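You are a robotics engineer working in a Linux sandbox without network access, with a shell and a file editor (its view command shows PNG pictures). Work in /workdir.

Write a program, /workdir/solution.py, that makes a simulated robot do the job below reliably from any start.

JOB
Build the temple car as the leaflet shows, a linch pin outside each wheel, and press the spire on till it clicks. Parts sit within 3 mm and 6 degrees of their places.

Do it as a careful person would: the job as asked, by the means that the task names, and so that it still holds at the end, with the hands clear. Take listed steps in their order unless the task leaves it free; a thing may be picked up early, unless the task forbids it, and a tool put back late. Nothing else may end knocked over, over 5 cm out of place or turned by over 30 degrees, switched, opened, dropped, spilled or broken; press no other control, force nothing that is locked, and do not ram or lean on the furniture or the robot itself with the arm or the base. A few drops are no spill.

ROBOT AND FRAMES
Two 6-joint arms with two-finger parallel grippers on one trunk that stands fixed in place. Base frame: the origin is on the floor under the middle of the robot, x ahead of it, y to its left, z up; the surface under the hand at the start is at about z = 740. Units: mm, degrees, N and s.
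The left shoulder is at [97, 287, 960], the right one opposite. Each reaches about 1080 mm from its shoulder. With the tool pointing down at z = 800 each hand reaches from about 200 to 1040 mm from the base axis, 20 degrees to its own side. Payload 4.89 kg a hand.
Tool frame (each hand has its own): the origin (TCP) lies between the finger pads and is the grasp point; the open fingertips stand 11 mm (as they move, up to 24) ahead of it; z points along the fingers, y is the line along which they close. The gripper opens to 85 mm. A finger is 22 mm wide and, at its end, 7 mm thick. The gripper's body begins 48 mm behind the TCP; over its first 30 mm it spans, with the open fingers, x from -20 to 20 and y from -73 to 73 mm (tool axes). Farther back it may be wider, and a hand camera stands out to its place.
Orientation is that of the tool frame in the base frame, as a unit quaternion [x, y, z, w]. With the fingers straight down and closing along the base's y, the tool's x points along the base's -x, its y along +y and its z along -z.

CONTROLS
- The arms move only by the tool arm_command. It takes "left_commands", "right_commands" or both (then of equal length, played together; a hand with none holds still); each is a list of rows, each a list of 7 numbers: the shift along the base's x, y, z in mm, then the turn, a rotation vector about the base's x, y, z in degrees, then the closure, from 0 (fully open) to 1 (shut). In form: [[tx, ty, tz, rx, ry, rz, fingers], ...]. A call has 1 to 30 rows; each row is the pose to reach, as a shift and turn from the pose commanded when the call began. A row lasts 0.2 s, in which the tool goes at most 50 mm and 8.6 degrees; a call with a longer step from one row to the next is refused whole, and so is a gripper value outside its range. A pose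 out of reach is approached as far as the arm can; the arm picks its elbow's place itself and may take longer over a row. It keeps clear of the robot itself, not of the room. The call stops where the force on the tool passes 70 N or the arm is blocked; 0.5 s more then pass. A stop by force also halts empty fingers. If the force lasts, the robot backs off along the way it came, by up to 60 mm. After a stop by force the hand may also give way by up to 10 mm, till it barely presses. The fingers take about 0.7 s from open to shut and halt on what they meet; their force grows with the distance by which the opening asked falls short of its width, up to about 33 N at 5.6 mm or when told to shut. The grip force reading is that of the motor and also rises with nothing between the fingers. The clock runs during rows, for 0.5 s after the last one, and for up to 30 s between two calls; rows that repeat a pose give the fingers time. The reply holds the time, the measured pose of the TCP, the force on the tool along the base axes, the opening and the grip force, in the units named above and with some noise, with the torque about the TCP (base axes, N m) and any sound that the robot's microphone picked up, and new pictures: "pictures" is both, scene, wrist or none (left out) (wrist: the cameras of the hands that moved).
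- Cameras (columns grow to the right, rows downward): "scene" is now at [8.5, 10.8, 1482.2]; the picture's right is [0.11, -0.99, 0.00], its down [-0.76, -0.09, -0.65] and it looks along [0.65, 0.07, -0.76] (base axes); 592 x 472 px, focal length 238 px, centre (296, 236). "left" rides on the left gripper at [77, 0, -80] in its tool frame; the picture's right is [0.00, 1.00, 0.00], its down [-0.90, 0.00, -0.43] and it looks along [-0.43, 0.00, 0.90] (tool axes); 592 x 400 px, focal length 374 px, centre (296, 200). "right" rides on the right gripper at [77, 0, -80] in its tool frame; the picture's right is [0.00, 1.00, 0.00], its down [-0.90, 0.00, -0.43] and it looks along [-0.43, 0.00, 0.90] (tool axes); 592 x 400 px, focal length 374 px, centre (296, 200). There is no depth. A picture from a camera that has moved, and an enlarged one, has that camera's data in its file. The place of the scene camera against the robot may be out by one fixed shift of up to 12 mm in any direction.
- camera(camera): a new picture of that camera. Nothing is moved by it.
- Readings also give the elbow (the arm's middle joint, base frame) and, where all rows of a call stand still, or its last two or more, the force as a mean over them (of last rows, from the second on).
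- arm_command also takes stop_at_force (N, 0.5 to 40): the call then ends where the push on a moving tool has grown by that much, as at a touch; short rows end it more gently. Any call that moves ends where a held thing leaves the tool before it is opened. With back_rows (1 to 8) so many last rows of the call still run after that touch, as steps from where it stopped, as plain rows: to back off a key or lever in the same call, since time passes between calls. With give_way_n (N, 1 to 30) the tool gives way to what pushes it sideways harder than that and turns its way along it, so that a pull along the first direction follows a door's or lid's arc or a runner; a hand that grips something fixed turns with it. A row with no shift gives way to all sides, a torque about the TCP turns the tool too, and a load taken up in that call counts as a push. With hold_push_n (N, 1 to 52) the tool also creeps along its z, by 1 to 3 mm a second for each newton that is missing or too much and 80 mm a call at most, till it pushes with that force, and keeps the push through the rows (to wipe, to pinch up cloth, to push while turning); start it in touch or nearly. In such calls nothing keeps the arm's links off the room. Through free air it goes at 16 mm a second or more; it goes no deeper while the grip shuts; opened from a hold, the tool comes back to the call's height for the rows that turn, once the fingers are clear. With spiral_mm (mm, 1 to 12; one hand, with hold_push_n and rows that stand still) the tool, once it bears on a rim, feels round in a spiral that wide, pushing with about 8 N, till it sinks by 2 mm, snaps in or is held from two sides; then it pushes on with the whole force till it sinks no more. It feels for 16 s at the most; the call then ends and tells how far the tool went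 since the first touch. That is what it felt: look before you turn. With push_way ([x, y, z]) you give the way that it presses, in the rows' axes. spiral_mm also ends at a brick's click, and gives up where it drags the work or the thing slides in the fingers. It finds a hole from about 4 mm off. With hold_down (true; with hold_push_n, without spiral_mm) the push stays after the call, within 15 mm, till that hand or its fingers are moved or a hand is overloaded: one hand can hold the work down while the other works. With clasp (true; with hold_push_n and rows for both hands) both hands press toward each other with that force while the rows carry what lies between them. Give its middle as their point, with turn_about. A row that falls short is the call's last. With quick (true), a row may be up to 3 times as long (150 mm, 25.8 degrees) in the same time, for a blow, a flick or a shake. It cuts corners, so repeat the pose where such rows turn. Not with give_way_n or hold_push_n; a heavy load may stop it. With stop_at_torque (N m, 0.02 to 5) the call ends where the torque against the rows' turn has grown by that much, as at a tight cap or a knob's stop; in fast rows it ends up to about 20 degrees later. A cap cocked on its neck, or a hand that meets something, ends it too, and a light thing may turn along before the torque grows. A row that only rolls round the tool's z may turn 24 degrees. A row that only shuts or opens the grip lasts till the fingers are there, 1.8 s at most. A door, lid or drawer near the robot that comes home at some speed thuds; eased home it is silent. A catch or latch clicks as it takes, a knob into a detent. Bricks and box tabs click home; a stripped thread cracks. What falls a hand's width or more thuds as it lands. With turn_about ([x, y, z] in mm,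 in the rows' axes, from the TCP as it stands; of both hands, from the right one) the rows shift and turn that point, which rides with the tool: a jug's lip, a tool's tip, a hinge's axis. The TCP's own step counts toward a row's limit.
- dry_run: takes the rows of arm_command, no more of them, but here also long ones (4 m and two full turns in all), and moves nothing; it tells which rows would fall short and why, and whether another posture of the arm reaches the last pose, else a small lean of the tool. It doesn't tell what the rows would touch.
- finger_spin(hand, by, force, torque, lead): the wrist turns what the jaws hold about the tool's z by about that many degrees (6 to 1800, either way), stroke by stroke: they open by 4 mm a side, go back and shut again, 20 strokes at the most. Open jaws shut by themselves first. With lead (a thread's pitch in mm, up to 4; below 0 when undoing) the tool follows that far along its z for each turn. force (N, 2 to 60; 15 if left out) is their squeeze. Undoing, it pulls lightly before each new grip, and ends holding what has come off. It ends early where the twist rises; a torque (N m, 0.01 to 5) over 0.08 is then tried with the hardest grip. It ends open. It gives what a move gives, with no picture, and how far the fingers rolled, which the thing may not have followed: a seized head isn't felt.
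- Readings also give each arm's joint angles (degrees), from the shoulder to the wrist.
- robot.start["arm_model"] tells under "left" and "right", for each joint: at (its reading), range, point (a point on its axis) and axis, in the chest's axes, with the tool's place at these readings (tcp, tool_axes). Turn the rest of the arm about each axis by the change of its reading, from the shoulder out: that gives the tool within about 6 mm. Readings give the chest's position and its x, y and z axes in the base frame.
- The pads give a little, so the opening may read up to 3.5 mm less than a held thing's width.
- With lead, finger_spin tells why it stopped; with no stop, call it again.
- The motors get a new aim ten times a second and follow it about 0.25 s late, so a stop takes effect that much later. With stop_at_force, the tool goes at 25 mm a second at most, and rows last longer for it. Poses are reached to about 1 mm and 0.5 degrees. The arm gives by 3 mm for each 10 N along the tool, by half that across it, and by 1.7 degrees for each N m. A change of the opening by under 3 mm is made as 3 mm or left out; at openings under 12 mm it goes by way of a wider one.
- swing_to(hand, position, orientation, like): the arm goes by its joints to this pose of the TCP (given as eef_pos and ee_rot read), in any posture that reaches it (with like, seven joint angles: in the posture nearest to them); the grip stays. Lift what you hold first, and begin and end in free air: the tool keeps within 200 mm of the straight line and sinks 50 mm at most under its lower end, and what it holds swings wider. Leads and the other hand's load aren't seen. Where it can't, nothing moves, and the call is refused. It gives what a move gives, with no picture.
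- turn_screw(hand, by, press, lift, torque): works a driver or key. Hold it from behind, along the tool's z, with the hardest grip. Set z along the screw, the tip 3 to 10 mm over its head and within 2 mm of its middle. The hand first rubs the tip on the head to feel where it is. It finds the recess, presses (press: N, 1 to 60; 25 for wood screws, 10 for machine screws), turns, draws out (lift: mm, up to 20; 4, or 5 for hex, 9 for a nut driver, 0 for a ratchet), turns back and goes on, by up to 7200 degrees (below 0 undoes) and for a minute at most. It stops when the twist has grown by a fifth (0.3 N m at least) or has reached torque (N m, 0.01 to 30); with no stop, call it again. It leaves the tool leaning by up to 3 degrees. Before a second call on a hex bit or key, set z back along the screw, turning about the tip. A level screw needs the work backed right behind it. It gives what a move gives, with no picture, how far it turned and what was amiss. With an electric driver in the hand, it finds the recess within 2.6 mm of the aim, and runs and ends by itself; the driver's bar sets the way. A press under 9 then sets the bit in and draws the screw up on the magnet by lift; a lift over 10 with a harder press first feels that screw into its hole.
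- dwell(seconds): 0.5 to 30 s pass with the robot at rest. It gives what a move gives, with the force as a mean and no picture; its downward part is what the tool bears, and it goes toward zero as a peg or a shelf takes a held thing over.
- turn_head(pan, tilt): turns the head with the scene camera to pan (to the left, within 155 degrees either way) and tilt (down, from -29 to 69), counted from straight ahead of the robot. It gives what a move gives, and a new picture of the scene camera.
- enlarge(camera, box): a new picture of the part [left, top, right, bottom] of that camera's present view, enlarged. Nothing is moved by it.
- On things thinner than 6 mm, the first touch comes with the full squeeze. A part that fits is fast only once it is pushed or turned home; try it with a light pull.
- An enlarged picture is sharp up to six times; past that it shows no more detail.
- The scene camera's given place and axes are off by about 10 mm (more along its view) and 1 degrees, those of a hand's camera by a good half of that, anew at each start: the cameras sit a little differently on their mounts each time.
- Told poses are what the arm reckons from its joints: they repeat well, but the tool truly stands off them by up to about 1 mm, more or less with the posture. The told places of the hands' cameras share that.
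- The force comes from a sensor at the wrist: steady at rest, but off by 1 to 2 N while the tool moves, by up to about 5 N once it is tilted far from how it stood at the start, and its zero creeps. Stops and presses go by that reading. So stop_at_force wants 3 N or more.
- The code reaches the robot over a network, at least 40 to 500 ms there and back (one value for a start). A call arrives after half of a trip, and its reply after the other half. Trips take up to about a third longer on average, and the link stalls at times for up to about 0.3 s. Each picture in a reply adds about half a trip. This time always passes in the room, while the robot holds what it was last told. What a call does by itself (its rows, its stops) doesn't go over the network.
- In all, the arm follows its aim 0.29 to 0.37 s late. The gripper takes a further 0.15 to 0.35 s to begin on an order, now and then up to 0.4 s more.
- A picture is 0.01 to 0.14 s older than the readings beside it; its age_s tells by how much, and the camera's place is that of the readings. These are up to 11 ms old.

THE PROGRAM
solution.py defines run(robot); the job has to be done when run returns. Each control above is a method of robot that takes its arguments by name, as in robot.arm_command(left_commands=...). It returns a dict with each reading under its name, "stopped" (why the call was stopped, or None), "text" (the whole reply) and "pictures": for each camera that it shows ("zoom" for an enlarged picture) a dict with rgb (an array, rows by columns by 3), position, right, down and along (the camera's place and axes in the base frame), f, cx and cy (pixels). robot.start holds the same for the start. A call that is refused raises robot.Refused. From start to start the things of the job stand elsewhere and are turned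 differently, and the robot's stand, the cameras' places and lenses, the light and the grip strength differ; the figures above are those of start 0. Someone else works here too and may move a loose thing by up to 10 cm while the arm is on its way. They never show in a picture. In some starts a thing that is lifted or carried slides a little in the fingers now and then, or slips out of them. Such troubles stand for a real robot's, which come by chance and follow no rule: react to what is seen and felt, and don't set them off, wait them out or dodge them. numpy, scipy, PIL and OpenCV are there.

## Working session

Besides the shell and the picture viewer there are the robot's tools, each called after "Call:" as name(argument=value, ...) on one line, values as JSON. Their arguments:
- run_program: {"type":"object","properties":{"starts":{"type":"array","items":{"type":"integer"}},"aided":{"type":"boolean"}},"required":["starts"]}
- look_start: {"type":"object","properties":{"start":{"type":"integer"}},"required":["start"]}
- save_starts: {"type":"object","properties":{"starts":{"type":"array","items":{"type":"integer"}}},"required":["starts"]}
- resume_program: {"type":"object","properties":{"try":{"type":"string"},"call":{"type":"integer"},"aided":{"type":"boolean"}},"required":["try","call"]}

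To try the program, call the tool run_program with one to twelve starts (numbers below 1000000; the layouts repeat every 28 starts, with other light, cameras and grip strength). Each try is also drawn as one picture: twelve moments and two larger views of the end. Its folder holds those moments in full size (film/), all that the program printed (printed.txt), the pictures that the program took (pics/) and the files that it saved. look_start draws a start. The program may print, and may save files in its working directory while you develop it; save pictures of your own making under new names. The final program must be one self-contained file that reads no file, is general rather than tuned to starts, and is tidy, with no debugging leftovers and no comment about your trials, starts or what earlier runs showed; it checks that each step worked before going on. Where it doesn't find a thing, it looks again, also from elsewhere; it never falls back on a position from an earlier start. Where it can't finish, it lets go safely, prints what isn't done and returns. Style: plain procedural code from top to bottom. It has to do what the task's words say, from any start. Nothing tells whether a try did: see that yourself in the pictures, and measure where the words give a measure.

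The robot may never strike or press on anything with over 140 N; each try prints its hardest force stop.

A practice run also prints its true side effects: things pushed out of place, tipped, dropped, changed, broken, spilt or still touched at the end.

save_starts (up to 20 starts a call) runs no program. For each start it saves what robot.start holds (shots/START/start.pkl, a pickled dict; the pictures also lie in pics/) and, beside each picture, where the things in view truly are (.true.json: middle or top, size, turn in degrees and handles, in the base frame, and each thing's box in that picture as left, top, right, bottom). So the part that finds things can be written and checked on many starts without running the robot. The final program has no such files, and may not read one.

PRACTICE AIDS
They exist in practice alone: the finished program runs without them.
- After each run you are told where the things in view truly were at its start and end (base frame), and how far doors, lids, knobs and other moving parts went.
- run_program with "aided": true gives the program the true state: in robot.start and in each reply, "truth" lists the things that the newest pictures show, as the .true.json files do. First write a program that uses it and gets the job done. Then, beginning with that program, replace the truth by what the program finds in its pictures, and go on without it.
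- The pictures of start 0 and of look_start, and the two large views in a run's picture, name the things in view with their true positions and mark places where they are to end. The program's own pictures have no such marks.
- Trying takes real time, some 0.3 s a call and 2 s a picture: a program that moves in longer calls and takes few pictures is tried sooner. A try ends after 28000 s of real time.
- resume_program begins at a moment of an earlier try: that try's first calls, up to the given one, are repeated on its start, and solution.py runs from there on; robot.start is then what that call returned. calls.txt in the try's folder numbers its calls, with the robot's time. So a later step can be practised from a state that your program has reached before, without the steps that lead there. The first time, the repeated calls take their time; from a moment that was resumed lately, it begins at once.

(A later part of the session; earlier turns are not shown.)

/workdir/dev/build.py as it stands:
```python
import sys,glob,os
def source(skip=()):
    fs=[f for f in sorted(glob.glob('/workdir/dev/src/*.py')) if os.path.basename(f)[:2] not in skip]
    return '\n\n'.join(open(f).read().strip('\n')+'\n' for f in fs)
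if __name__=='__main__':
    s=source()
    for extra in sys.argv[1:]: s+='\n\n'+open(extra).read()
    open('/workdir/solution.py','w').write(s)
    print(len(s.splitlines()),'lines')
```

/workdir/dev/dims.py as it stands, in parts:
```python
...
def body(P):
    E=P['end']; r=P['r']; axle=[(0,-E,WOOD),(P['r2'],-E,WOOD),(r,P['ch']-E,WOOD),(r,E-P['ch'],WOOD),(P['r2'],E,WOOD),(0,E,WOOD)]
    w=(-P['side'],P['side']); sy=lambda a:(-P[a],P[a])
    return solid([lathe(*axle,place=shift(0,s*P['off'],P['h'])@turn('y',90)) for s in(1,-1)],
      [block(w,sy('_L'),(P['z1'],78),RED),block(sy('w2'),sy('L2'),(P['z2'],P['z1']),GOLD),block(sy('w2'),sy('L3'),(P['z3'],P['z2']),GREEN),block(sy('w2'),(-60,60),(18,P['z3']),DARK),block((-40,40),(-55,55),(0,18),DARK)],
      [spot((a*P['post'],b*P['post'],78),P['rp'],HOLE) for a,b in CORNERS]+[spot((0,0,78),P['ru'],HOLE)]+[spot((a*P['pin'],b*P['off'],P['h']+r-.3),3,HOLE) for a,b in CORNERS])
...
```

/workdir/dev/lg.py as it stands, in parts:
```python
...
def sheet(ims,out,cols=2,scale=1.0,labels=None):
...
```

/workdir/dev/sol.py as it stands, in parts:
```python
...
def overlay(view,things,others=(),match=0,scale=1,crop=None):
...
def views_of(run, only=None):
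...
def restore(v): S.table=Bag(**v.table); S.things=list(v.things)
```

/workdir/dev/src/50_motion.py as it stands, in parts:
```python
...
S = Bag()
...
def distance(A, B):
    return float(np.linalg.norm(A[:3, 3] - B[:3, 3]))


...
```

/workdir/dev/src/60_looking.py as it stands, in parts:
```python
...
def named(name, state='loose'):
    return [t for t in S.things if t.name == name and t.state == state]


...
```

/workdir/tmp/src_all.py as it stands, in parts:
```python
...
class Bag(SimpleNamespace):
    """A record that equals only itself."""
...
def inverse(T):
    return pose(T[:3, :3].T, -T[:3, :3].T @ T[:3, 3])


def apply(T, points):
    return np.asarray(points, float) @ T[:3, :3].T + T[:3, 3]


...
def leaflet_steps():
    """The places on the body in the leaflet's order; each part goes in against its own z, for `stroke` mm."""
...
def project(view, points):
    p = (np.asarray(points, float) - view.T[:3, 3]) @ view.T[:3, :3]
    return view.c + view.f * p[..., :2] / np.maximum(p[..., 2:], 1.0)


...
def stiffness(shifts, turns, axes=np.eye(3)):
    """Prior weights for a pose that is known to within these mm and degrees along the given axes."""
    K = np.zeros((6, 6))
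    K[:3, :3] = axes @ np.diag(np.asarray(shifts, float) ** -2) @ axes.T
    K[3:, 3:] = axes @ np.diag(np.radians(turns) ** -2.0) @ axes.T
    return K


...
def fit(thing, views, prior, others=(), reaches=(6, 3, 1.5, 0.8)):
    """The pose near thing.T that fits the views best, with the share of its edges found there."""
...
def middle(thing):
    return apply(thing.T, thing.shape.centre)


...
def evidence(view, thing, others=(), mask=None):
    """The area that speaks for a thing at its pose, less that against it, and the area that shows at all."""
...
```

Call:
run_program(starts=[2,3,4,5,6,7,8,9,10,11,12,13], aided=true)

```text
start 2: the program ran to its end; ended at 1155 s after 481 calls; force stops 0; side effects: none; picture: runs/016_start2/film.png
truly, at the start (base frame, mm): car body middle [735.0, 12.0, 779.0], turned -19.0 degrees; car wheel middle [750.0, 167.0, 769.0], turned 11.0 degrees; linch pin middle [567.0, 42.0, 746.0], turned 58.0 degrees; car pillar middle [630.0, 280.0, 787.0], turned -90.0 degrees; car wheel middle [903.0, 153.0, 768.0], turned 142.0 degrees; linch pin middle [779.0, 433.0, 746.0], turned -47.0 degrees; car pillar middle [690.0, 280.0, 787.0], turned -90.0 degrees; car wheel middle [810.0, -182.0, 768.0], turned -91.0 degrees; linch pin middle [911.0, -69.0, 746.0], turned -20.0 degrees; car pillar middle [630.0, -280.0, 787.0], turned -90.0 degrees; car wheel middle [636.0, -233.0, 768.0], turned 103.0 degrees; linch pin middle [758.0, -284.0, 746.0], turned -67.0 degrees; car pillar middle [690.0, -280.0, 787.0], turned -90.0 degrees; little brass urn middle [808.0, 171.0, 765.0], turned 95.0 degrees; car canopy middle [812.0, 305.0, 795.0], turned 127.0 degrees; green roof tier middle [878.0, -301.0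, 752.0], turned 174.0 degrees
truly, at the end (base frame, mm): car body middle [735.0, -27.0, 779.0], turned -19.0 degrees; car pillar middle [696.0, -47.0, 853.0], turned -138.0 degrees; car wheel middle [667.0, -53.0, 771.0], turned 162.0 degrees; car pillar middle [715.0, 12.0, 853.0], turned -123.0 degrees; car wheel middle [696.0, 34.0, 771.0], turned 161.0 degrees; little brass urn middle [734.0, -27.0, 831.0], turned 77.0 degrees; car canopy middle [734.0, -28.0, 943.0], turned 71.0 degrees; green roof tier middle [734.0, -28.0, 927.0], turned 34.0 degrees; red roof tier middle [734.0, -28.0, 951.0], turned 79.0 degrees; yellow roof tier middle [734.0, -27.0, 975.0], turned 110.0 degrees; brass spire middle [734.0, -28.0, 1010.0], turned -154.0 degrees
Setback: the car body is not where it was seen
Setback: a part is not in its place
The temple car is built and its spire has clicked.

start 3: the program ran to its end; ended at 1202 s after 508 calls; force stops 0; side effects: none; picture: runs/016_start3/film.png
truly, at the start (base frame, mm): car body middle [673.0, 74.0, 779.0], turned 179.0 degrees; car wheel middle [525.0, 390.0, 768.0], turned -105.0 degrees; linch pin middle [729.0, -45.0, 746.0], turned 160.0 degrees; car pillar middle [530.0, 330.0, 787.0], turned -90.0 degrees; car wheel middle [790.0, 188.0, 768.0], turned -87.0 degrees; linch pin middle [540.0, 142.0, 746.0], turned -148.0 degrees; car pillar middle [590.0, 330.0, 787.0], turned -90.0 degrees; car wheel middle [770.0, -222.0, 768.0], turned -76.0 degrees; linch pin middle [676.0, -157.0, 746.0], turned -1.0 degrees; car pillar middle [530.0, -230.0, 787.0], turned -90.0 degrees; car wheel middle [674.0, -397.0, 768.0], turned 9.0 degrees; linch pin middle [634.0, -92.0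, 746.0], turned -69.0 degrees; car pillar middle [590.0, -230.0, 787.0], turned -90.0 degrees; little brass urn middle [724.0, 245.0, 766.0], turned 48.0 degrees; car canopy middle [880.0, 424.0, 795.0], turned 7.0 degrees; green roof tier middle [803.0, -327.0, 752.0], turned 48.0 degrees
truly, at the end (base frame, mm): car body middle [633.0, 54.0, 779.0], turned -169.0 degrees; linch pin middle [717.0, 23.0, 777.0], turned -94.0 degrees; car pillar middle [670.0, 29.0, 853.0], turned -124.0 degrees; car wheel middle [697.0, 19.0, 771.0], turned -169.0 degrees; linch pin middle [568.0, -5.0, 777.0], turned 86.0 degrees; car pillar middle [609.0, 17.0, 853.0], turned -139.0 degrees; car wheel middle [569.0, 88.0, 771.0], turned -169.0 degrees; linch pin middle [550.0, 84.0, 777.0], turned 85.0 degrees; car pillar middle [597.0, 78.0, 853.0], turned -64.0 degrees; car wheel middle [586.0, -2.0, 771.0], turned 11.0 degrees; little brass urn middle [632.0, 54.0, 831.0], turned 28.0 degrees; car canopy middle [634.0, 54.0, 943.0], turned 11.0 degrees; green roof tier middle [633.0, 54.0, 927.0], turned 74.0 degrees; red roof tier middle [634.0, 54.0, 951.0], turned -87.0 degrees; yellow roof tier middle [634.0, 54.0, 975.0], turned 106.0 degrees; brass spire middle [634.0, 54.0, 1010.0], turned -48.0 degrees
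Setback: a part is not in its place
The temple car is built and its spire has clicked.

start 4: the program ran to its end; ended at 952 s after 427 calls; force stops 0; side effects: none; picture: runs/016_start4/film.png
truly, at the start (base frame, mm): car body middle [633.0, 36.0, 779.0], turned -7.0 degrees; car wheel middle [532.0, 301.0, 768.0], turned -62.0 degrees; linch pin middle [503.0, 9.0, 746.0], turned -125.0 degrees; car pillar middle [530.0, 230.0, 787.0], turned -90.0 degrees; car wheel middle [780.0, -54.0, 768.0], turned -133.0 degrees; linch pin middle [747.0, 226.0, 746.0], turned 69.0 degrees; car pillar middle [590.0, 230.0, 787.0], turned -90.0 degrees; car wheel middle [695.0, -362.0, 768.0], turned -101.0 degrees; linch pin middle [619.0, -421.0, 746.0], turned 52.0 degrees; car pillar middle [530.0, -330.0, 787.0], turned -90.0 degrees; car wheel middle [660.0, -171.0, 768.0], turned 161.0 degrees; linch pin middle [544.0, -92.0, 746.0], turned 14.0 degrees; car pillar middle [590.0, -330.0, 787.0], turned -90.0 degrees; little brass urn middle [491.0, -57.0, 765.0], turned 32.0 degrees; car canopy middle [662.0, 375.0, 795.0], turned -34.0 degrees; green roof tier middle [869.0, -353.0, 752.0], turned -75.0 degrees
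truly, at the end (base frame, mm): car body middle [652.0, -4.0, 779.0], turned -7.0 degrees; car wheel middle [591.0, -43.0, 771.0], turned -7.0 degrees; linch pin middle [583.0, 50.0, 777.0], turned 84.0 degrees; car pillar middle [679.0, -39.0, 853.0], turned -127.0 degrees; car wheel middle [703.0, -57.0, 771.0], turned -7.0 degrees; linch pin middle [733.0, 33.0, 777.0], turned -97.0 degrees; car pillar middle [625.0, 30.0, 853.0], turned -112.0 degrees; car wheel middle [601.0, 49.0, 771.0], turned -7.0 degrees; linch pin middle [571.0, -40.0, 777.0], turned 82.0 degrees; linch pin middle [722.0, -58.0, 777.0], turned -111.0 degrees; car pillar middle [618.0, -31.0, 853.0], turned -82.0 degrees; little brass urn middle [652.0, -4.0, 831.0], turned 25.0 degrees; car canopy middle [653.0, -4.0, 943.0], turned -97.0 degrees; green roof tier middle [653.0, -4.0, 927.0], turned -52.0 degrees; red roof tier middle [653.0, -4.0, 951.0], turned 53.0 degrees; yellow roof tier middle [653.0, -4.0, 975.0], turned 71.0 degrees
The temple car is built and its spire has clicked.

start 5: the program ran to its end; ended at 1250 s after 527 calls; force stops 0; side effects: none; picture: runs/016_start5/film.png
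truly, at the start (base frame, mm): car body middle [735.0, -25.0, 779.0], turned 10.0 degrees; car wheel middle [593.0, 168.0, 768.0], turned -35.0 degrees; linch pin middle [814.0, 227.0, 746.0], turned -92.0 degrees; car pillar middle [630.0, 230.0, 787.0], turned -90.0 degrees; car wheel middle [891.0, 217.0, 768.0], turned 21.0 degrees; linch pin middle [712.0, 285.0, 746.0], turned 47.0 degrees; car pillar middle [690.0, 230.0, 787.0], turned -90.0 degrees; car wheel middle [641.0, -208.0, 768.0], turned 106.0 degrees; linch pin middle [666.0, -385.0, 746.0], turned 119.0 degrees; car pillar middle [630.0, -330.0, 787.0], turned -90.0 degrees; car wheel middle [917.0, -487.0, 768.0], turned 58.0 degrees; linch pin middle [918.0, -391.0, 746.0], turned -163.0 degrees; car pillar middle [690.0, -330.0, 787.0], turned -90.0 degrees; little brass urn middle [598.0, -42.0, 765.0], turned 83.0 degrees; car canopy middle [925.0, 316.0, 795.0], turned 86.0 degrees; green roof tier middle [788.0, -352.0, 752.0], turned 136.0 degrees
truly, at the end (base frame, mm): car body middle [715.0, -25.0, 779.0], turned -2.0 degrees; car wheel middle [770.0, -73.0, 771.0], turned -2.0 degrees; linch pin middle [640.0, 23.0, 777.0], turned 87.0 degrees; car pillar middle [684.0, -55.0, 853.0], turned -106.0 degrees; car wheel middle [660.0, 23.0, 771.0], turned 178.0 degrees; linch pin middle [790.0, -74.0, 777.0], turned -95.0 degrees; car pillar middle [745.0, -58.0, 853.0], turned -50.0 degrees; car wheel middle [657.0, -70.0, 771.0], turned 179.0 degrees; linch pin middle [638.0, -69.0, 777.0], turned 177.0 degrees; car pillar middle [685.0, 7.0, 853.0], turned -61.0 degrees; little brass urn middle [715.0, -25.0, 831.0], turned 23.0 degrees; car canopy middle [716.0, -25.0,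 943.0], turned 88.0 degrees; green roof tier middle [716.0, -26.0, 927.0], turned 165.0 degrees; red roof tier middle [717.0, -26.0, 951.0], turned -123.0 degrees; yellow roof tier middle [716.0, -25.0, 975.0], turned -166.0 degrees; brass spire middle [716.0, -25.0, 1010.0], turned -152.0 degrees
Setback: the pin is not seen in the fingers
The temple car is built and its spire has clicked.

start 6: the program ran to its end; ended at 553 s after 255 calls; force stops 0; side effects: none; picture: runs/016_start6/film.png
truly, at the start (base frame, mm): car body middle [841.0, -94.0, 779.0], turned 13.0 degrees; car wheel middle [691.0, -140.0, 768.0], turned -127.0 degrees; linch pin middle [836.0, 47.0, 746.0], turned -152.0 degrees; car pillar middle [680.0, 180.0, 787.0], turned -90.0 degrees; car wheel middle [726.0, 96.0, 769.0], turned -58.0 degrees; car pillar middle [740.0, 180.0, 787.0], turned -90.0 degrees; car wheel middle [696.0, -606.0, 768.0], turned 122.0 degrees; linch pin middle [827.0, -334.0, 746.0], turned 117.0 degrees; car pillar middle [680.0, -380.0, 787.0], turned -90.0 degrees; car wheel middle [1007.0, -79.0, 768.0], turned -3.0 degrees; linch pin middle [809.0, -487.0, 746.0], turned -103.0 degrees; car pillar middle [740.0, -380.0, 787.0], turned -90.0 degrees; little brass urn middle [652.0, -42.0, 765.0], turned 113.0 degrees; car canopy middle [932.0, 225.0, 795.0], turned -95.0 degrees; green roof tier middle [960.0, -436.0, 752.0], turned -115.0 degrees; red roof tier middle [799.0, 321.0, 752.0], turned 90.0 degrees
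truly, at the end (base frame, mm): car body middle [803.0, -132.0, 779.0], turned -36.0 degrees; car pillar middle [680.0, 180.0, 787.0], turned -90.0 degrees; car wheel middle [715.0, 400.0, 751.0], turned 175.0 degrees; car pillar middle [804.0, 219.0, 785.0], turned -75.0 degrees; car wheel middle [730.0, -136.0, 771.0], turned 144.0 degrees; car pillar middle [680.0, -380.0, 787.0], turned -90.0 degrees; car wheel middle [1007.0, -79.0, 768.0], turned -3.0 degrees; linch pin middle [809.0, -487.0, 746.0], turned -103.0 degrees; car pillar middle [740.0, -380.0, 787.0], turned -90.0 degrees; little brass urn middle [652.0, -42.0, 765.0], turned 113.0 degrees; car canopy middle [932.0, 225.0, 795.0], turned -95.0 degrees; green roof tier middle [960.0, -436.0, 752.0], turned -115.0 degrees; red roof tier middle [799.0, 321.0, 752.0], turned 90.0 degrees; yellow roof tier middle [688.0, -468.0, 752.0], turned -175.0 degrees; brass spire middle [846.0, -401.0, 752.0], turned -170.0 degrees
Setback: stopped in row 7 (right hand): the held thing left the tool; the commanded pose is now the measured one
Setback: there is no room to hand the wheel over
Setback: there is no room to hand the wheel over
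Setback: there is no room to hand the wheel over
Setback: there is no room to hand the wheel over
Setback: there is no room to hand the wheel over
Setback: there is no room to hand the wheel over
Setback: there is no room to hand the wheel over
Setback: there is no room to hand the wheel over
Setback: there is no room to hand the wheel over
Not done: a wheel is not mounted; a wheel is not mounted; a pin is not mounted; a pin is not mounted; a pin is not mounted; a pin is not mounted; a urn is not mounted; a pillar is not mounted; a pillar is not mounted; a pillar is not mounted; a pillar is not mounted; a canopy is not mounted; a green tier is not mounted; a red tier is not mounted; a yellow tier is not mounted; a spire is not mounted; the spire has not clicked

start 7: the program ran to its end; ended at 1462 s after 554 calls; force stops 0; side effects: none; picture: runs/016_start7/film.png
truly, at the start (base frame, mm): car body middle [702.0, -5.0, 779.0], turned 90.0 degrees; car wheel middle [487.0, -179.0, 768.0], turned -147.0 degrees; linch pin middle [633.0, 229.0, 746.0], turned 13.0 degrees; car pillar middle [530.0, 180.0, 787.0], turned -90.0 degrees; car wheel middle [827.0, 336.0, 768.0], turned 97.0 degrees; linch pin middle [589.0, 33.0, 746.0], turned -123.0 degrees; car pillar middle [590.0, 180.0, 787.0], turned -90.0 degrees; car wheel middle [534.0, -29.0, 768.0], turned -30.0 degrees; linch pin middle [746.0, -176.0, 746.0], turned 111.0 degrees; car pillar middle [530.0, -380.0, 787.0], turned -90.0 degrees; car wheel middle [610.0, -192.0, 768.0], turned -53.0 degrees; linch pin middle [704.0, -347.0, 746.0], turned 63.0 degrees; car pillar middle [590.0, -380.0, 787.0], turned -90.0 degrees; little brass urn middle [530.0, -248.0,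 765.0], turned -21.0 degrees; car canopy middle [782.0, 214.0, 795.0], turned -30.0 degrees; green roof tier middle [532.0, -527.0, 752.0], turned 99.0 degrees
truly, at the end (base frame, mm): car body middle [662.0, -83.0, 779.0], turned 78.0 degrees; car wheel middle [605.0, -129.0, 771.0], turned -102.0 degrees; car pillar middle [638.0, -46.0, 853.0], turned -102.0 degrees; car wheel middle [718.0, -37.0, 771.0], turned 78.0 degrees; car pillar middle [686.0, -120.0, 853.0], turned -117.0 degrees; car wheel middle [628.0, -18.0, 771.0], turned -102.0 degrees; car pillar middle [625.0, -106.0, 853.0], turned -57.0 degrees; car wheel middle [695.0, -148.0, 771.0], turned 78.0 degrees; car pillar middle [699.0, -59.0, 853.0], turned -57.0 degrees; little brass urn middle [662.0, -82.0, 831.0], turned -3.0 degrees; car canopy middle [782.0, 214.0, 795.0], turned -30.0 degrees; green roof tier middle [532.0, -527.0, 752.0], turned 99.0 degrees; red roof tier middle [565.0, 354.0, 752.0], turned -157.0 degrees; yellow roof tier middle [817.0, -501.0, 752.0], turned 54.0 degrees; brass spire middle [607.0, -279.0, 752.0], turned -165.0 degrees
Setback: a part is not in its place
Setback: no pin is to be seen on the table
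Setback: no pin is to be seen on the table
Setback: no pin is to be seen on the table
Setback: no pin is to be seen on the table
Setback: no pin is to be seen on the table
Setback: no pin is to be seen on the table
Setback: no pin is to be seen on the table
Setback: no pin is to be seen on the table
Not done: a pin is not mounted; a canopy is not mounted; a green tier is not mounted; a red tier is not mounted; a yellow tier is not mounted; a spire is not mounted; the spire has not clicked

start 8: the program ran to its end; ended at 1233 s after 542 calls; force stops 0; side effects: none; picture: runs/016_start8/film.png
truly, at the start (base frame, mm): car body middle [780.0, -57.0, 779.0], turned -92.0 degrees; car wheel middle [667.0, 154.0, 768.0], turned -166.0 degrees; linch pin middle [736.0, 348.0, 746.0], turned 94.0 degrees; car pillar middle [630.0, 230.0, 787.0], turned -90.0 degrees; car wheel middle [882.0, 93.0, 768.0], turned -119.0 degrees; linch pin middle [653.0, 36.0, 746.0], turned -67.0 degrees; car pillar middle [690.0, 230.0, 787.0], turned -90.0 degrees; car wheel middle [695.0, -386.0, 768.0], turned 139.0 degrees; linch pin middle [739.0, 98.0, 746.0], turned 173.0 degrees; car pillar middle [630.0, -330.0, 787.0], turned -90.0 degrees; car wheel middle [720.0, -205.0, 768.0], turned 25.0 degrees; linch pin middle [902.0, -143.0, 746.0], turned 13.0 degrees; car pillar middle [690.0, -330.0, 787.0], turned -90.0 degrees; little brass urn middle [655.0, -44.0, 765.0], turned 9.0 degrees; car canopy middle [843.0, 306.0, 795.0], turned 175.0 degrees; green roof tier middle [883.0, -437.0, 752.0], turned 87.0 degrees
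truly, at the end (base frame, mm): car body middle [780.0, -57.0, 779.0], turned -92.0 degrees; car wheel middle [736.0, 1.0, 771.0], turned 88.0 degrees; linch pin middle [732.0, -131.0, 777.0], turned -5.0 degrees; car wheel middle [824.0, -115.0, 771.0], turned -92.0 degrees; car wheel middle [732.0, -112.0, 771.0], turned 88.0 degrees; car pillar middle [748.0, -87.0, 853.0], turned -62.0 degrees; car wheel middle [828.0, -2.0, 771.0], turned 88.0 degrees; linch pin middle [736.0, 21.0, 777.0], turned -3.0 degrees; car pillar middle [750.0, -25.0, 853.0], turned -47.0 degrees; little brass urn middle [780.0, -58.0, 831.0], turned 8.0 degrees; car canopy middle [781.0, -56.0, 943.0], turned 178.0 degrees; green roof tier middle [781.0, -57.0, 927.0], turned 118.0 degrees; red roof tier middle [781.0, -56.0, 951.0], turned -37.0 degrees; yellow roof tier middle [781.0, -56.0, 975.0], turned 98.0 degrees; brass spire middle [781.0, -56.0, 1010.0], turned 58.0 degrees
Setback: the car body is not where it was seen
Setback: the car body is not where it was seen
Setback: the car body is not where it was seen
Setback: the car body is not where it was seen
Setback: the car body is not where it was seen
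The temple car is built and its spire has clicked.

start 9: the program ran to its end; ended at 1734 s after 637 calls; force stops 0; side effects: none; picture: runs/016_start9/film.png
truly, at the start (base frame, mm): car body middle [757.0, -9.0, 779.0], turned 103.0 degrees; car wheel middle [830.0, 306.0, 768.0], turned -178.0 degrees; linch pin middle [815.0, 118.0, 746.0], turned 83.0 degrees; car pillar middle [580.0, 280.0, 787.0], turned -90.0 degrees; car wheel middle [691.0, 238.0, 768.0], turned -131.0 degrees; linch pin middle [739.0, 181.0, 746.0], turned 116.0 degrees; car pillar middle [640.0, 280.0, 787.0], turned -90.0 degrees; car wheel middle [752.0, -243.0, 768.0], turned 5.0 degrees; linch pin middle [685.0, -295.0, 746.0], turned 127.0 degrees; car pillar middle [580.0, -280.0, 787.0], turned -90.0 degrees; car wheel middle [755.0, -405.0, 768.0], turned -52.0 degrees; linch pin middle [619.0, -204.0, 747.0], turned 52.0 degrees; car pillar middle [640.0, -280.0, 787.0], turned -90.0 degrees; little brass urn middle [554.0, 110.0, 765.0], turned -177.0 degrees; car canopy middle [787.0, 421.0, 795.0], turned 51.0 degrees; green roof tier middle [607.0, -380.0, 752.0], turned 96.0 degrees
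truly, at the end (base frame, mm): car body middle [717.0, 11.0, 779.0], turned 103.0 degrees; car wheel middle [660.0, 55.0, 771.0], turned 103.0 degrees; car pillar middle [694.0, -27.0, 853.0], turned -122.0 degrees; car wheel middle [749.0, 76.0, 771.0], turned -77.0 degrees; car pillar middle [680.0, 34.0, 853.0], turned -107.0 degrees; car wheel middle [686.0, -55.0, 771.0], turned 103.0 degrees; little brass urn middle [717.0, 10.0, 831.0], turned -180.0 degrees; car canopy middle [717.0, 10.0, 943.0], turned 13.0 degrees; green roof tier middle [717.0, 10.0, 927.0], turned 122.0 degrees; red roof tier middle [716.0, 10.0, 951.0], turned 178.0 degrees; yellow roof tier middle [716.0, 10.0, 975.0], turned 104.0 degrees; brass spire middle [717.0, 10.0, 1010.0], turned -46.0 degrees
Setback: the fingers shut to 0 mm on the pin
Setback: a part is not in its place
Setback: a part is not in its place
Setback: a part is not in its place
Setback: a part is not in its place
Setback: no pin is to be seen on the table
Setback: a part is not in its place
Setback: a part is not in its place
Not done: a pillar does not sit right

start 10: the program ran to its end; ended at 1298 s after 527 calls; force stops 0; side effects: none; picture: runs/016_start10/film.png
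truly, at the start (base frame, mm): car body middle [710.0, -21.0, 779.0], turned 80.0 degrees; car wheel middle [629.0, 345.0, 768.0], turned -27.0 degrees; linch pin middle [722.0, 313.0, 746.0], turned 142.0 degrees; car pillar middle [530.0, 230.0, 787.0], turned -90.0 degrees; car wheel middle [861.0, 212.0, 768.0], turned -130.0 degrees; linch pin middle [786.0, 137.0, 746.0], turned 77.0 degrees; car pillar middle [590.0, 230.0, 787.0], turned -90.0 degrees; car wheel middle [670.0, -172.0, 768.0], turned 14.0 degrees; linch pin middle [921.0, -335.0, 746.0], turned -150.0 degrees; car pillar middle [530.0, -330.0, 787.0], turned -90.0 degrees; car wheel middle [540.0, -29.0, 768.0], turned -91.0 degrees; linch pin middle [529.0, -77.0, 746.0], turned 135.0 degrees; car pillar middle [590.0, -330.0, 787.0], turned -90.0 degrees; little brass urn middle [714.0, 123.0, 765.0], turned -51.0 degrees; car canopy middle [827.0, 344.0, 795.0], turned 37.0 degrees; green roof tier middle [788.0, -448.0, 752.0], turned -3.0 degrees
truly, at the end (base frame, mm): car body middle [710.0, -21.0, 779.0], turned 80.0 degrees; car wheel middle [674.0, 43.0, 771.0], turned -100.0 degrees; car pillar middle [675.0, -47.0, 853.0], turned -115.0 degrees; car wheel middle [655.0, -69.0, 771.0], turned 80.0 degrees; linch pin middle [742.0, -103.0, 777.0], turned -173.0 degrees; car pillar middle [685.0, 14.0, 853.0], turned -115.0 degrees; car wheel middle [765.0, 27.0, 771.0], turned 80.0 degrees; linch pin middle [651.0, -88.0, 777.0], turned -115.0 degrees; car wheel middle [746.0, -85.0, 771.0], turned -100.0 degrees; little brass urn middle [710.0, -20.0, 831.0], turned -112.0 degrees; car canopy middle [710.0, -22.0, 943.0], turned -10.0 degrees; green roof tier middle [710.0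, -22.0, 927.0], turned 35.0 degrees; red roof tier middle [710.0, -22.0, 951.0], turned -14.0 degrees; yellow roof tier middle [710.0, -22.0, 975.0], turned 158.0 degrees; brass spire middle [710.0, -22.0, 1010.0], turned -55.0 degrees
Setback: stopped in row 6 (left hand): the held thing left the tool; the commanded pose is now the measured one
Setback: the urn sits askew in the fingers
Setback: stopped in row 6 (right hand): the held thing left the tool; the commanded pose is now the measured one
Setback: a part is not in its place
Setback: stopped in row 6 (left hand): the held thing left the tool; the commanded pose is now the measured one
Setback: a part is not in its place
The temple car is built and its spire has clicked.

start 11: the program ran to its end; ended at 1063 s after 437 calls; force stops 0; side effects: none; picture: runs/016_start11/film.png
truly, at the start (base frame, mm): car body middle [664.0, -62.0, 779.0], turned 93.0 degrees; car wheel middle [793.0, 62.0, 768.0], turned 23.0 degrees; linch pin middle [734.0, -204.0, 746.0], turned 84.0 degrees; car pillar middle [580.0, 230.0, 787.0], turned -90.0 degrees; car wheel middle [617.0, 99.0, 768.0], turned -34.0 degrees; linch pin middle [637.0, 379.0, 746.0], turned -105.0 degrees; car pillar middle [640.0, 230.0, 787.0], turned -90.0 degrees; car wheel middle [770.0, -381.0, 768.0], turned -135.0 degrees; linch pin middle [590.0, -402.0, 746.0], turned -12.0 degrees; car pillar middle [580.0, -330.0, 787.0], turned -90.0 degrees; car wheel middle [644.0, -239.0, 769.0], turned 86.0 degrees; linch pin middle [805.0, -6.0, 746.0], turned 178.0 degrees; car pillar middle [640.0, -330.0, 787.0], turned -90.0 degrees; little brass urn middle [702.0, 76.0, 765.0], turned 159.0 degrees; car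 canopy middle [836.0, 306.0, 795.0], turned -14.0 degrees; green roof tier middle [743.0, -506.0, 752.0], turned -73.0 degrees
truly, at the end (base frame, mm): car body middle [664.0, -62.0, 779.0], turned 93.0 degrees; car wheel middle [621.0, -121.0, 771.0], turned 93.0 degrees; linch pin middle [707.0, 16.0, 777.0], turned 94.0 degrees; car pillar middle [634.0, -95.0, 853.0], turned -117.0 degrees; car wheel middle [707.0, -3.0, 771.0], turned -87.0 degrees; linch pin middle [614.0, 12.0, 777.0], turned 0.0 degrees; car pillar middle [631.0, -33.0, 853.0], turned -102.0 degrees; car wheel middle [713.0, -117.0, 771.0], turned -87.0 degrees; linch pin middle [621.0, -140.0, 777.0], turned -177.0 degrees; car wheel middle [615.0, -8.0, 771.0], turned -87.0 degrees; linch pin middle [713.0, -136.0, 777.0], turned -162.0 degrees; little brass urn middle [664.0, -62.0, 831.0], turned 162.0 degrees; car canopy middle [664.0, -63.0, 943.0], turned -87.0 degrees; green roof tier middle [664.0, -64.0, 927.0], turned -42.0 degrees; red roof tier middle [665.0, -63.0, 951.0], turned -26.0 degrees; yellow roof tier middle [664.0, -63.0, 975.0], turned -157.0 degrees
Setback: the car body is not where it was seen
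The temple car is built and its spire has clicked.

start 12: the program ran to its end; ended at 1352 s after 558 calls; force stops 0; side effects: none; picture: runs/016_start12/film.png
truly, at the start (base frame, mm): car body middle [706.0, -109.0, 779.0], turned -85.0 degrees; car wheel middle [603.0, 27.0, 768.0], turned -80.0 degrees; linch pin middle [784.0, 89.0, 746.0], turned 37.0 degrees; car pillar middle [530.0, 180.0, 787.0], turned -90.0 degrees; car wheel middle [737.0, 27.0, 768.0], turned 94.0 degrees; linch pin middle [539.0, 21.0, 746.0], turned 32.0 degrees; car pillar middle [590.0, 180.0, 787.0], turned -90.0 degrees; car wheel middle [644.0, -327.0, 768.0], turned 85.0 degrees; linch pin middle [764.0, -245.0, 746.0], turned -176.0 degrees; car pillar middle [530.0, -380.0, 787.0], turned -90.0 degrees; car wheel middle [533.0, -231.0, 768.0], turned -81.0 degrees; linch pin middle [584.0, -455.0, 746.0], turned 81.0 degrees; car pillar middle [590.0, -380.0, 787.0], turned -90.0 degrees; little brass urn middle [540.0, -171.0, 765.0], turned -6.0 degrees; car canopy middle [705.0, 283.0, 795.0], turned 175.0 degrees; green roof tier middle [779.0, -408.0, 752.0], turned 85.0 degrees
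truly, at the end (base frame, mm): car body middle [669.0, -128.0, 779.0], turned -86.0 degrees; car wheel middle [710.0, -68.0, 771.0], turned -86.0 degrees; car pillar middle [635.0, -99.0, 853.0], turned -120.0 degrees; car wheel middle [618.0, -76.0, 771.0], turned 95.0 degrees; linch pin middle [618.0, -56.0, 777.0], turned 177.0 degrees; car pillar middle [640.0, -161.0, 853.0], turned -115.0 degrees; car wheel middle [627.0, -188.0, 771.0], turned 94.0 degrees; linch pin middle [629.0, -208.0, 777.0], turned 169.0 degrees; car pillar middle [697.0, -95.0, 853.0], turned -56.0 degrees; linch pin middle [708.0, -49.0, 777.0], turned 96.0 degrees; car pillar middle [702.0, -157.0, 853.0], turned -70.0 degrees; little brass urn middle [668.0, -128.0, 831.0], turned -1.0 degrees; car canopy middle [670.0, -129.0, 943.0], turned -175.0 degrees; green roof tier middle [826.0, -347.0, 752.0], turned 129.0 degrees; red roof tier middle [537.0, 250.0, 752.0], turned -9.0 degrees; yellow roof tier middle [659.0, -454.0, 752.0], turned 169.0 degrees
Setback: a part is not in its place
Setback: the car body is not where it was seen
Setback: the car body is not where it was seen
Setback: the car body is not where it was seen
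Setback: the car body is not where it was seen
Setback: the car body is not where it was seen
Setback: the car body is not where it was seen
Setback: the car body is not where it was seen
Setback: the car body is not where it was seen
Setback: the car body is not where it was seen
While standing clear: stopped in row 10 (right hand): the held thing left the tool; the commanded pose is now the measured one
Not done: a green tier is not mounted; a red tier is not mounted; a yellow tier is not mounted; a spire is not mounted; the spire has not clicked

start 13: the program ran to its end; ended at 1456 s after 490 calls; force stops 0; side effects: none; picture: runs/016_start13/film.png
truly, at the start (base frame, mm): car body middle [619.0, -16.0, 779.0], turned -92.0 degrees; car wheel middle [636.0, 177.0, 768.0], turned 167.0 degrees; car pillar middle [480.0, 280.0, 787.0], turned -90.0 degrees; car wheel middle [531.0, 157.0, 768.0], turned -100.0 degrees; linch pin middle [497.0, -20.0, 746.0], turned -158.0 degrees; car pillar middle [540.0, 280.0, 787.0], turned -90.0 degrees; car wheel middle [559.0, -344.0, 768.0], turned 106.0 degrees; linch pin middle [486.0, -96.0, 746.0], turned -28.0 degrees; car pillar middle [480.0, -280.0, 787.0], turned -90.0 degrees; car wheel middle [615.0, -469.0, 768.0], turned 61.0 degrees; car pillar middle [540.0, -280.0, 787.0], turned -90.0 degrees; little brass urn middle [664.0, 339.0, 765.0], turned -141.0 degrees; car canopy middle [838.0, 360.0, 795.0], turned 92.0 degrees; green roof tier middle [679.0, -328.0, 752.0], turned 152.0 degrees; red roof tier middle [494.0, 354.0, 752.0], turned -21.0 degrees; yellow roof tier middle [824.0, -277.0, 752.0], turned -68.0 degrees
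truly, at the end (base frame, mm): car body middle [619.0, -16.0, 779.0], turned -92.0 degrees; car wheel middle [667.0, 39.0, 771.0], turned 88.0 degrees; linch pin middle [663.0, -94.0, 777.0], turned 176.0 degrees; car pillar middle [649.0, -49.0, 853.0], turned -122.0 degrees; car wheel middle [575.0, 42.0, 771.0], turned -92.0 degrees; car pillar middle [589.0, 15.0, 853.0], turned -107.0 degrees; car wheel middle [571.0, -71.0, 771.0], turned 88.0 degrees; linch pin middle [667.0, 58.0, 777.0], turned 0.0 degrees; car pillar middle [587.0, -47.0, 853.0], turned -77.0 degrees; car wheel middle [663.0, -74.0, 771.0], turned 88.0 degrees; car pillar middle [651.0, 13.0, 853.0], turned -77.0 degrees; little brass urn middle [619.0, -16.0, 831.0], turned -173.0 degrees; car canopy middle [838.0, 360.0, 795.0], turned 92.0 degrees; green roof tier middle [679.0, -328.0, 752.0], turned 152.0 degrees; red roof tier middle [494.0, 354.0, 752.0], turned -21.0 degrees; yellow roof tier middle [824.0, -277.0, 752.0], turned -68.0 degrees
Setback: stopped in row 5 (right hand): the held thing left the tool; the commanded pose is now the measured one
Setback: stopped in row 14 (right hand): the held thing left the tool; the commanded pose is now the measured one
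Setback: a part is not in its place
Setback: a part is not in its place
Setback: no pin is to be seen on the table
Setback: no pin is to be seen on the table
Setback: no pin is to be seen on the table
Setback: no pin is to be seen on the table
Setback: no pin is to be seen on the table
Setback: no pin is to be seen on the table
Setback: no pin is to be seen on the table
Not done: a pin is not mounted; a pin is not mounted; a canopy is not mounted; a green tier is not mounted; a red tier is not mounted; a yellow tier is not mounted; a spire is not mounted; the spire has not clicked
```

```bash
cd /workdir
for s in 2 3 7 9 10 12 13; do echo "== $s"; grep -e 'seated.*None' -e 'push home' -e 'not in its place' runs/016_start$s/log.txt | cut -c1-70 | head -8; done; for s in 2 8 11 12; do echo "== $s"; grep -B30 -m1 'body is not where' runs/016_start$s/log.txt | grep -e ' car ' -e 'body' -e step -e slid | cut -c1-130 | tail -5; done
```

```text
== 2
 488.9 c198 v72 seated pin 6 None
1031.7 c442 v153 seated pillar 10 None
1031.7 c442 v153 TROUBLE a part is not in its place
1054.7 c450 v156 seated pillar 10 None
== 3
 639.8 c257 v90 seated pin 5 None
 755.6 c305 v105 seated pin 4 None
1162.0 c493 v170 seated pillar 10 None
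1162.0 c493 v170 TROUBLE a part is not in its place
== 7
 981.0 c431 v144 seated pin 5 None
 981.0 c431 v144 TROUBLE a part is not in its place
1003.8 c439 v147 seated pin 5 None
1096.5 c462 v168 seated pin 5 None
1147.2 c475 v179 seated pin 5 None
1201.0 c488 v190 seated pin 5 None
1252.6 c501 v201 seated pin 5 None
1302.1 c514 v212 seated pin 5 None
== 9
1109.0 c444 v152 seated pillar 12 None
1109.0 c444 v152 TROUBLE a part is not in its place
1146.2 c458 v158 seated pillar 12 None
1146.2 c458 v158 TROUBLE a part is not in its place
1165.5 c465 v161 seated pillar 12 None
1274.0 c497 v185 seated pin 6 None
1274.0 c497 v185 TROUBLE a part is not in its place
1322.1 c513 v191 seated pin 6 None
== 10
 925.7 c373 v137 seated pin 4 None
 925.7 c373 v137 TROUBLE a part is not in its place
1243.5 c510 v182 seated pillar 9 None
1243.5 c510 v182 TROUBLE a part is not in its place
== 12
 907.4 c360 v126 seated pin 4 None
 907.4 c360 v126 TROUBLE a part is not in its place
== 13
 808.0 c322 v115 seated pin 4 None
 808.0 c322 v115 TROUBLE a part is not in its place
 832.8 c330 v118 seated pin 4 None
 948.2 c361 v142 seated pin 4 None
 948.2 c361 v142 seated pin 5 None
 948.2 c361 v142 TROUBLE a part is not in its place
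 972.9 c369 v145 seated pin 4 None
 972.9 c369 v145 seated pin 5 None
== 2
 800.4 c340 v120 car 0.83 164 moved [-0.63  0.4  -0.1 ] 0.31
 800.4 c340 v120 == step green tier
 824.2 c349 v123 car 0.8 41 moved [ 0.3   0.01 -0.01] 0.04
 833.8 c352 v124 body 1.0 [922.  22. 779.] score 2283 for 912 of 5720 share 0.05 680
 838.1 c354 v125 TROUBLE the car body is not where it was seen
== 8
 828.9 c349 v122 == step green tier
 852.9 c358 v125 car 0.88 56 moved [0.97 0.09 0.01] -0.05
 856.9 c360 v126 body 1.0 [962. -25. 779.] score 1227 for 17 of 1134 share 0.08 393
 859.2 c362 v127 body 1.0 [950.   8. 779.] score 1215 for 1019 of 3247 share 0.02 381
 859.2 c362 v127 TROUBLE the car body is not where it was seen
== 11
 880.6 c360 v127 body 1.0 [ 702. -115.  778.] score 11875 for 11620 of 16237 share 0.05 490
 880.6 c360 v127 body 1.0 [664. -83. 778.] score 10561 for 9727 of 17676 share 0.06 504
 883.4 c362 v128 body 1.0 [ 710. -120.  778.] score 13732 for 12911 of 17268 share 0.02 520
 883.4 c362 v128 body 1.0 [668. -72. 778.] score 6996 for 5688 of 18714 share 0.03 621
 883.4 c362 v128 TROUBLE the car body is not where it was seen
== 12
 990.0 c391 v137 car 0.96 142 moved [-0.15  0.82 -0.02] 0.01
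 990.0 c391 v137 == step green tier
1015.2 c400 v140 car 0.98 41 moved [ 0.25 -0.63  0.03] -0.31
1018.0 c402 v141 body 1.0 [ 667. -160.  778.] score 625 for 270 of 18688 share 0.1 550
1022.7 c404 v142 TROUBLE the car body is not where it was seen
```

```bash
cd /workdir/dev; cat > t18.py <<'E'
from sol import *
import sys
np.set_printoptions(precision=2,suppress=True,linewidth=200)
# t18.py run:last_view:slot ... : crops of the three inspect views for a slot with the fit statistics
ims=[];labs=[]
for a in sys.argv[1:]:
    run,k,n=a.split(':'); k=int(k); n=int(n); V=views_of(run,[k-2,k-1,k]); restore(V[k]); S.slots=leaflet_steps(); S.body=named('body','base')[0]
    slot=S.slots[n]; seat=S.body.T@slot.seat
    t=min((t for t in S.things if t.name==slot.name),key=lambda t:distance(t.T,seat)); others=[o for o in S.things if o is not t]
    for i in (k-2,k-1,k):
        v=V[i]; th=Bag(shape=t.shape,T=seat,name=t.name)
        f=fit(th,[v],stiffness([0.6,0.6,4],[1,1,2],seat[:3,:3]),others,(3,1.5,.8))
        print(a,i,'share %.2f n %d'%(f.share,f.count),'ev',evidence(v,th,others),'fit',apply(inverse(seat),f.T[:3,3]),'far %.0f'%np.linalg.norm(v.T[:3,3]-seat[:3,3]))
        c=project(v,middle(th)); v2=Bag(**vars(v)); lo=np.clip(c-(75,55),0,(592-150,400-110)).astype(int)
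        v2.rgb=v.rgb[lo[1]:lo[1]+110,lo[0]:lo[0]+150]; v2.c=v.c-lo; im=overlay(v2,[th],others,scale=3); ims.append(im); labs.append('%s %d'%(run[4:],i))
sheet(ims,'/workdir/tmp/v.png',3,1,labs)
E
python3 t18.py 016_start7:144:5 016_start13:115:4 016_start2:153:10 016_start9:152:12
```

```text
016_start7:144:5 142 share 0.59 n 17 ev [ 28.23 156.89] fit [-0.1   0.07  0.3 ] far 329
016_start7:144:5 143 share 0.88 n 25 ev [ 30.63 149.32] fit [ 0.43  0.5  -2.9 ] far 396
016_start7:144:5 144 share 0.96 n 27 ev [-20.35 111.69] fit [-0.34  0.76  0.13] far 366
016_start13:115:4 113 share 0.87 n 39 ev [ 66.22 203.54] fit [-0.62  0.1  -1.1 ] far 339
016_start13:115:4 114 share 1.00 n 25 ev [ 65.73 125.63] fit [-0.32 -1.   -0.03] far 362
016_start13:115:4 115 share 0.07 n 28 ev [-51.74 129.02] fit [0. 0. 0.] far 394
016_start2:153:10 151 share 0.66 n 62 ev [ 92.8  370.53] fit [-0.7   1.82 -2.47] far 456
016_start2:153:10 152 share 0.00 n 0 ev [0. 0.] fit [0. 0. 0.] far 494
016_start2:153:10 153 share 0.46 n 57 ev [ 46.77 351.73] fit [ 1.06  1.91 -0.89] far 467
016_start9:152:12 150 share 0.35 n 26 ev [ 33.85 176.39] fit [ 0.48  1.02 -0.98] far 485
016_start9:152:12 151 share 0.56 n 16 ev [37.52 90.12] fit [ 0.28 -0.15  3.44] far 484
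016_start9:152:12 152 share 0.00 n 0 ev [0. 0.] fit [ 0. -0.  0.] far 501
```

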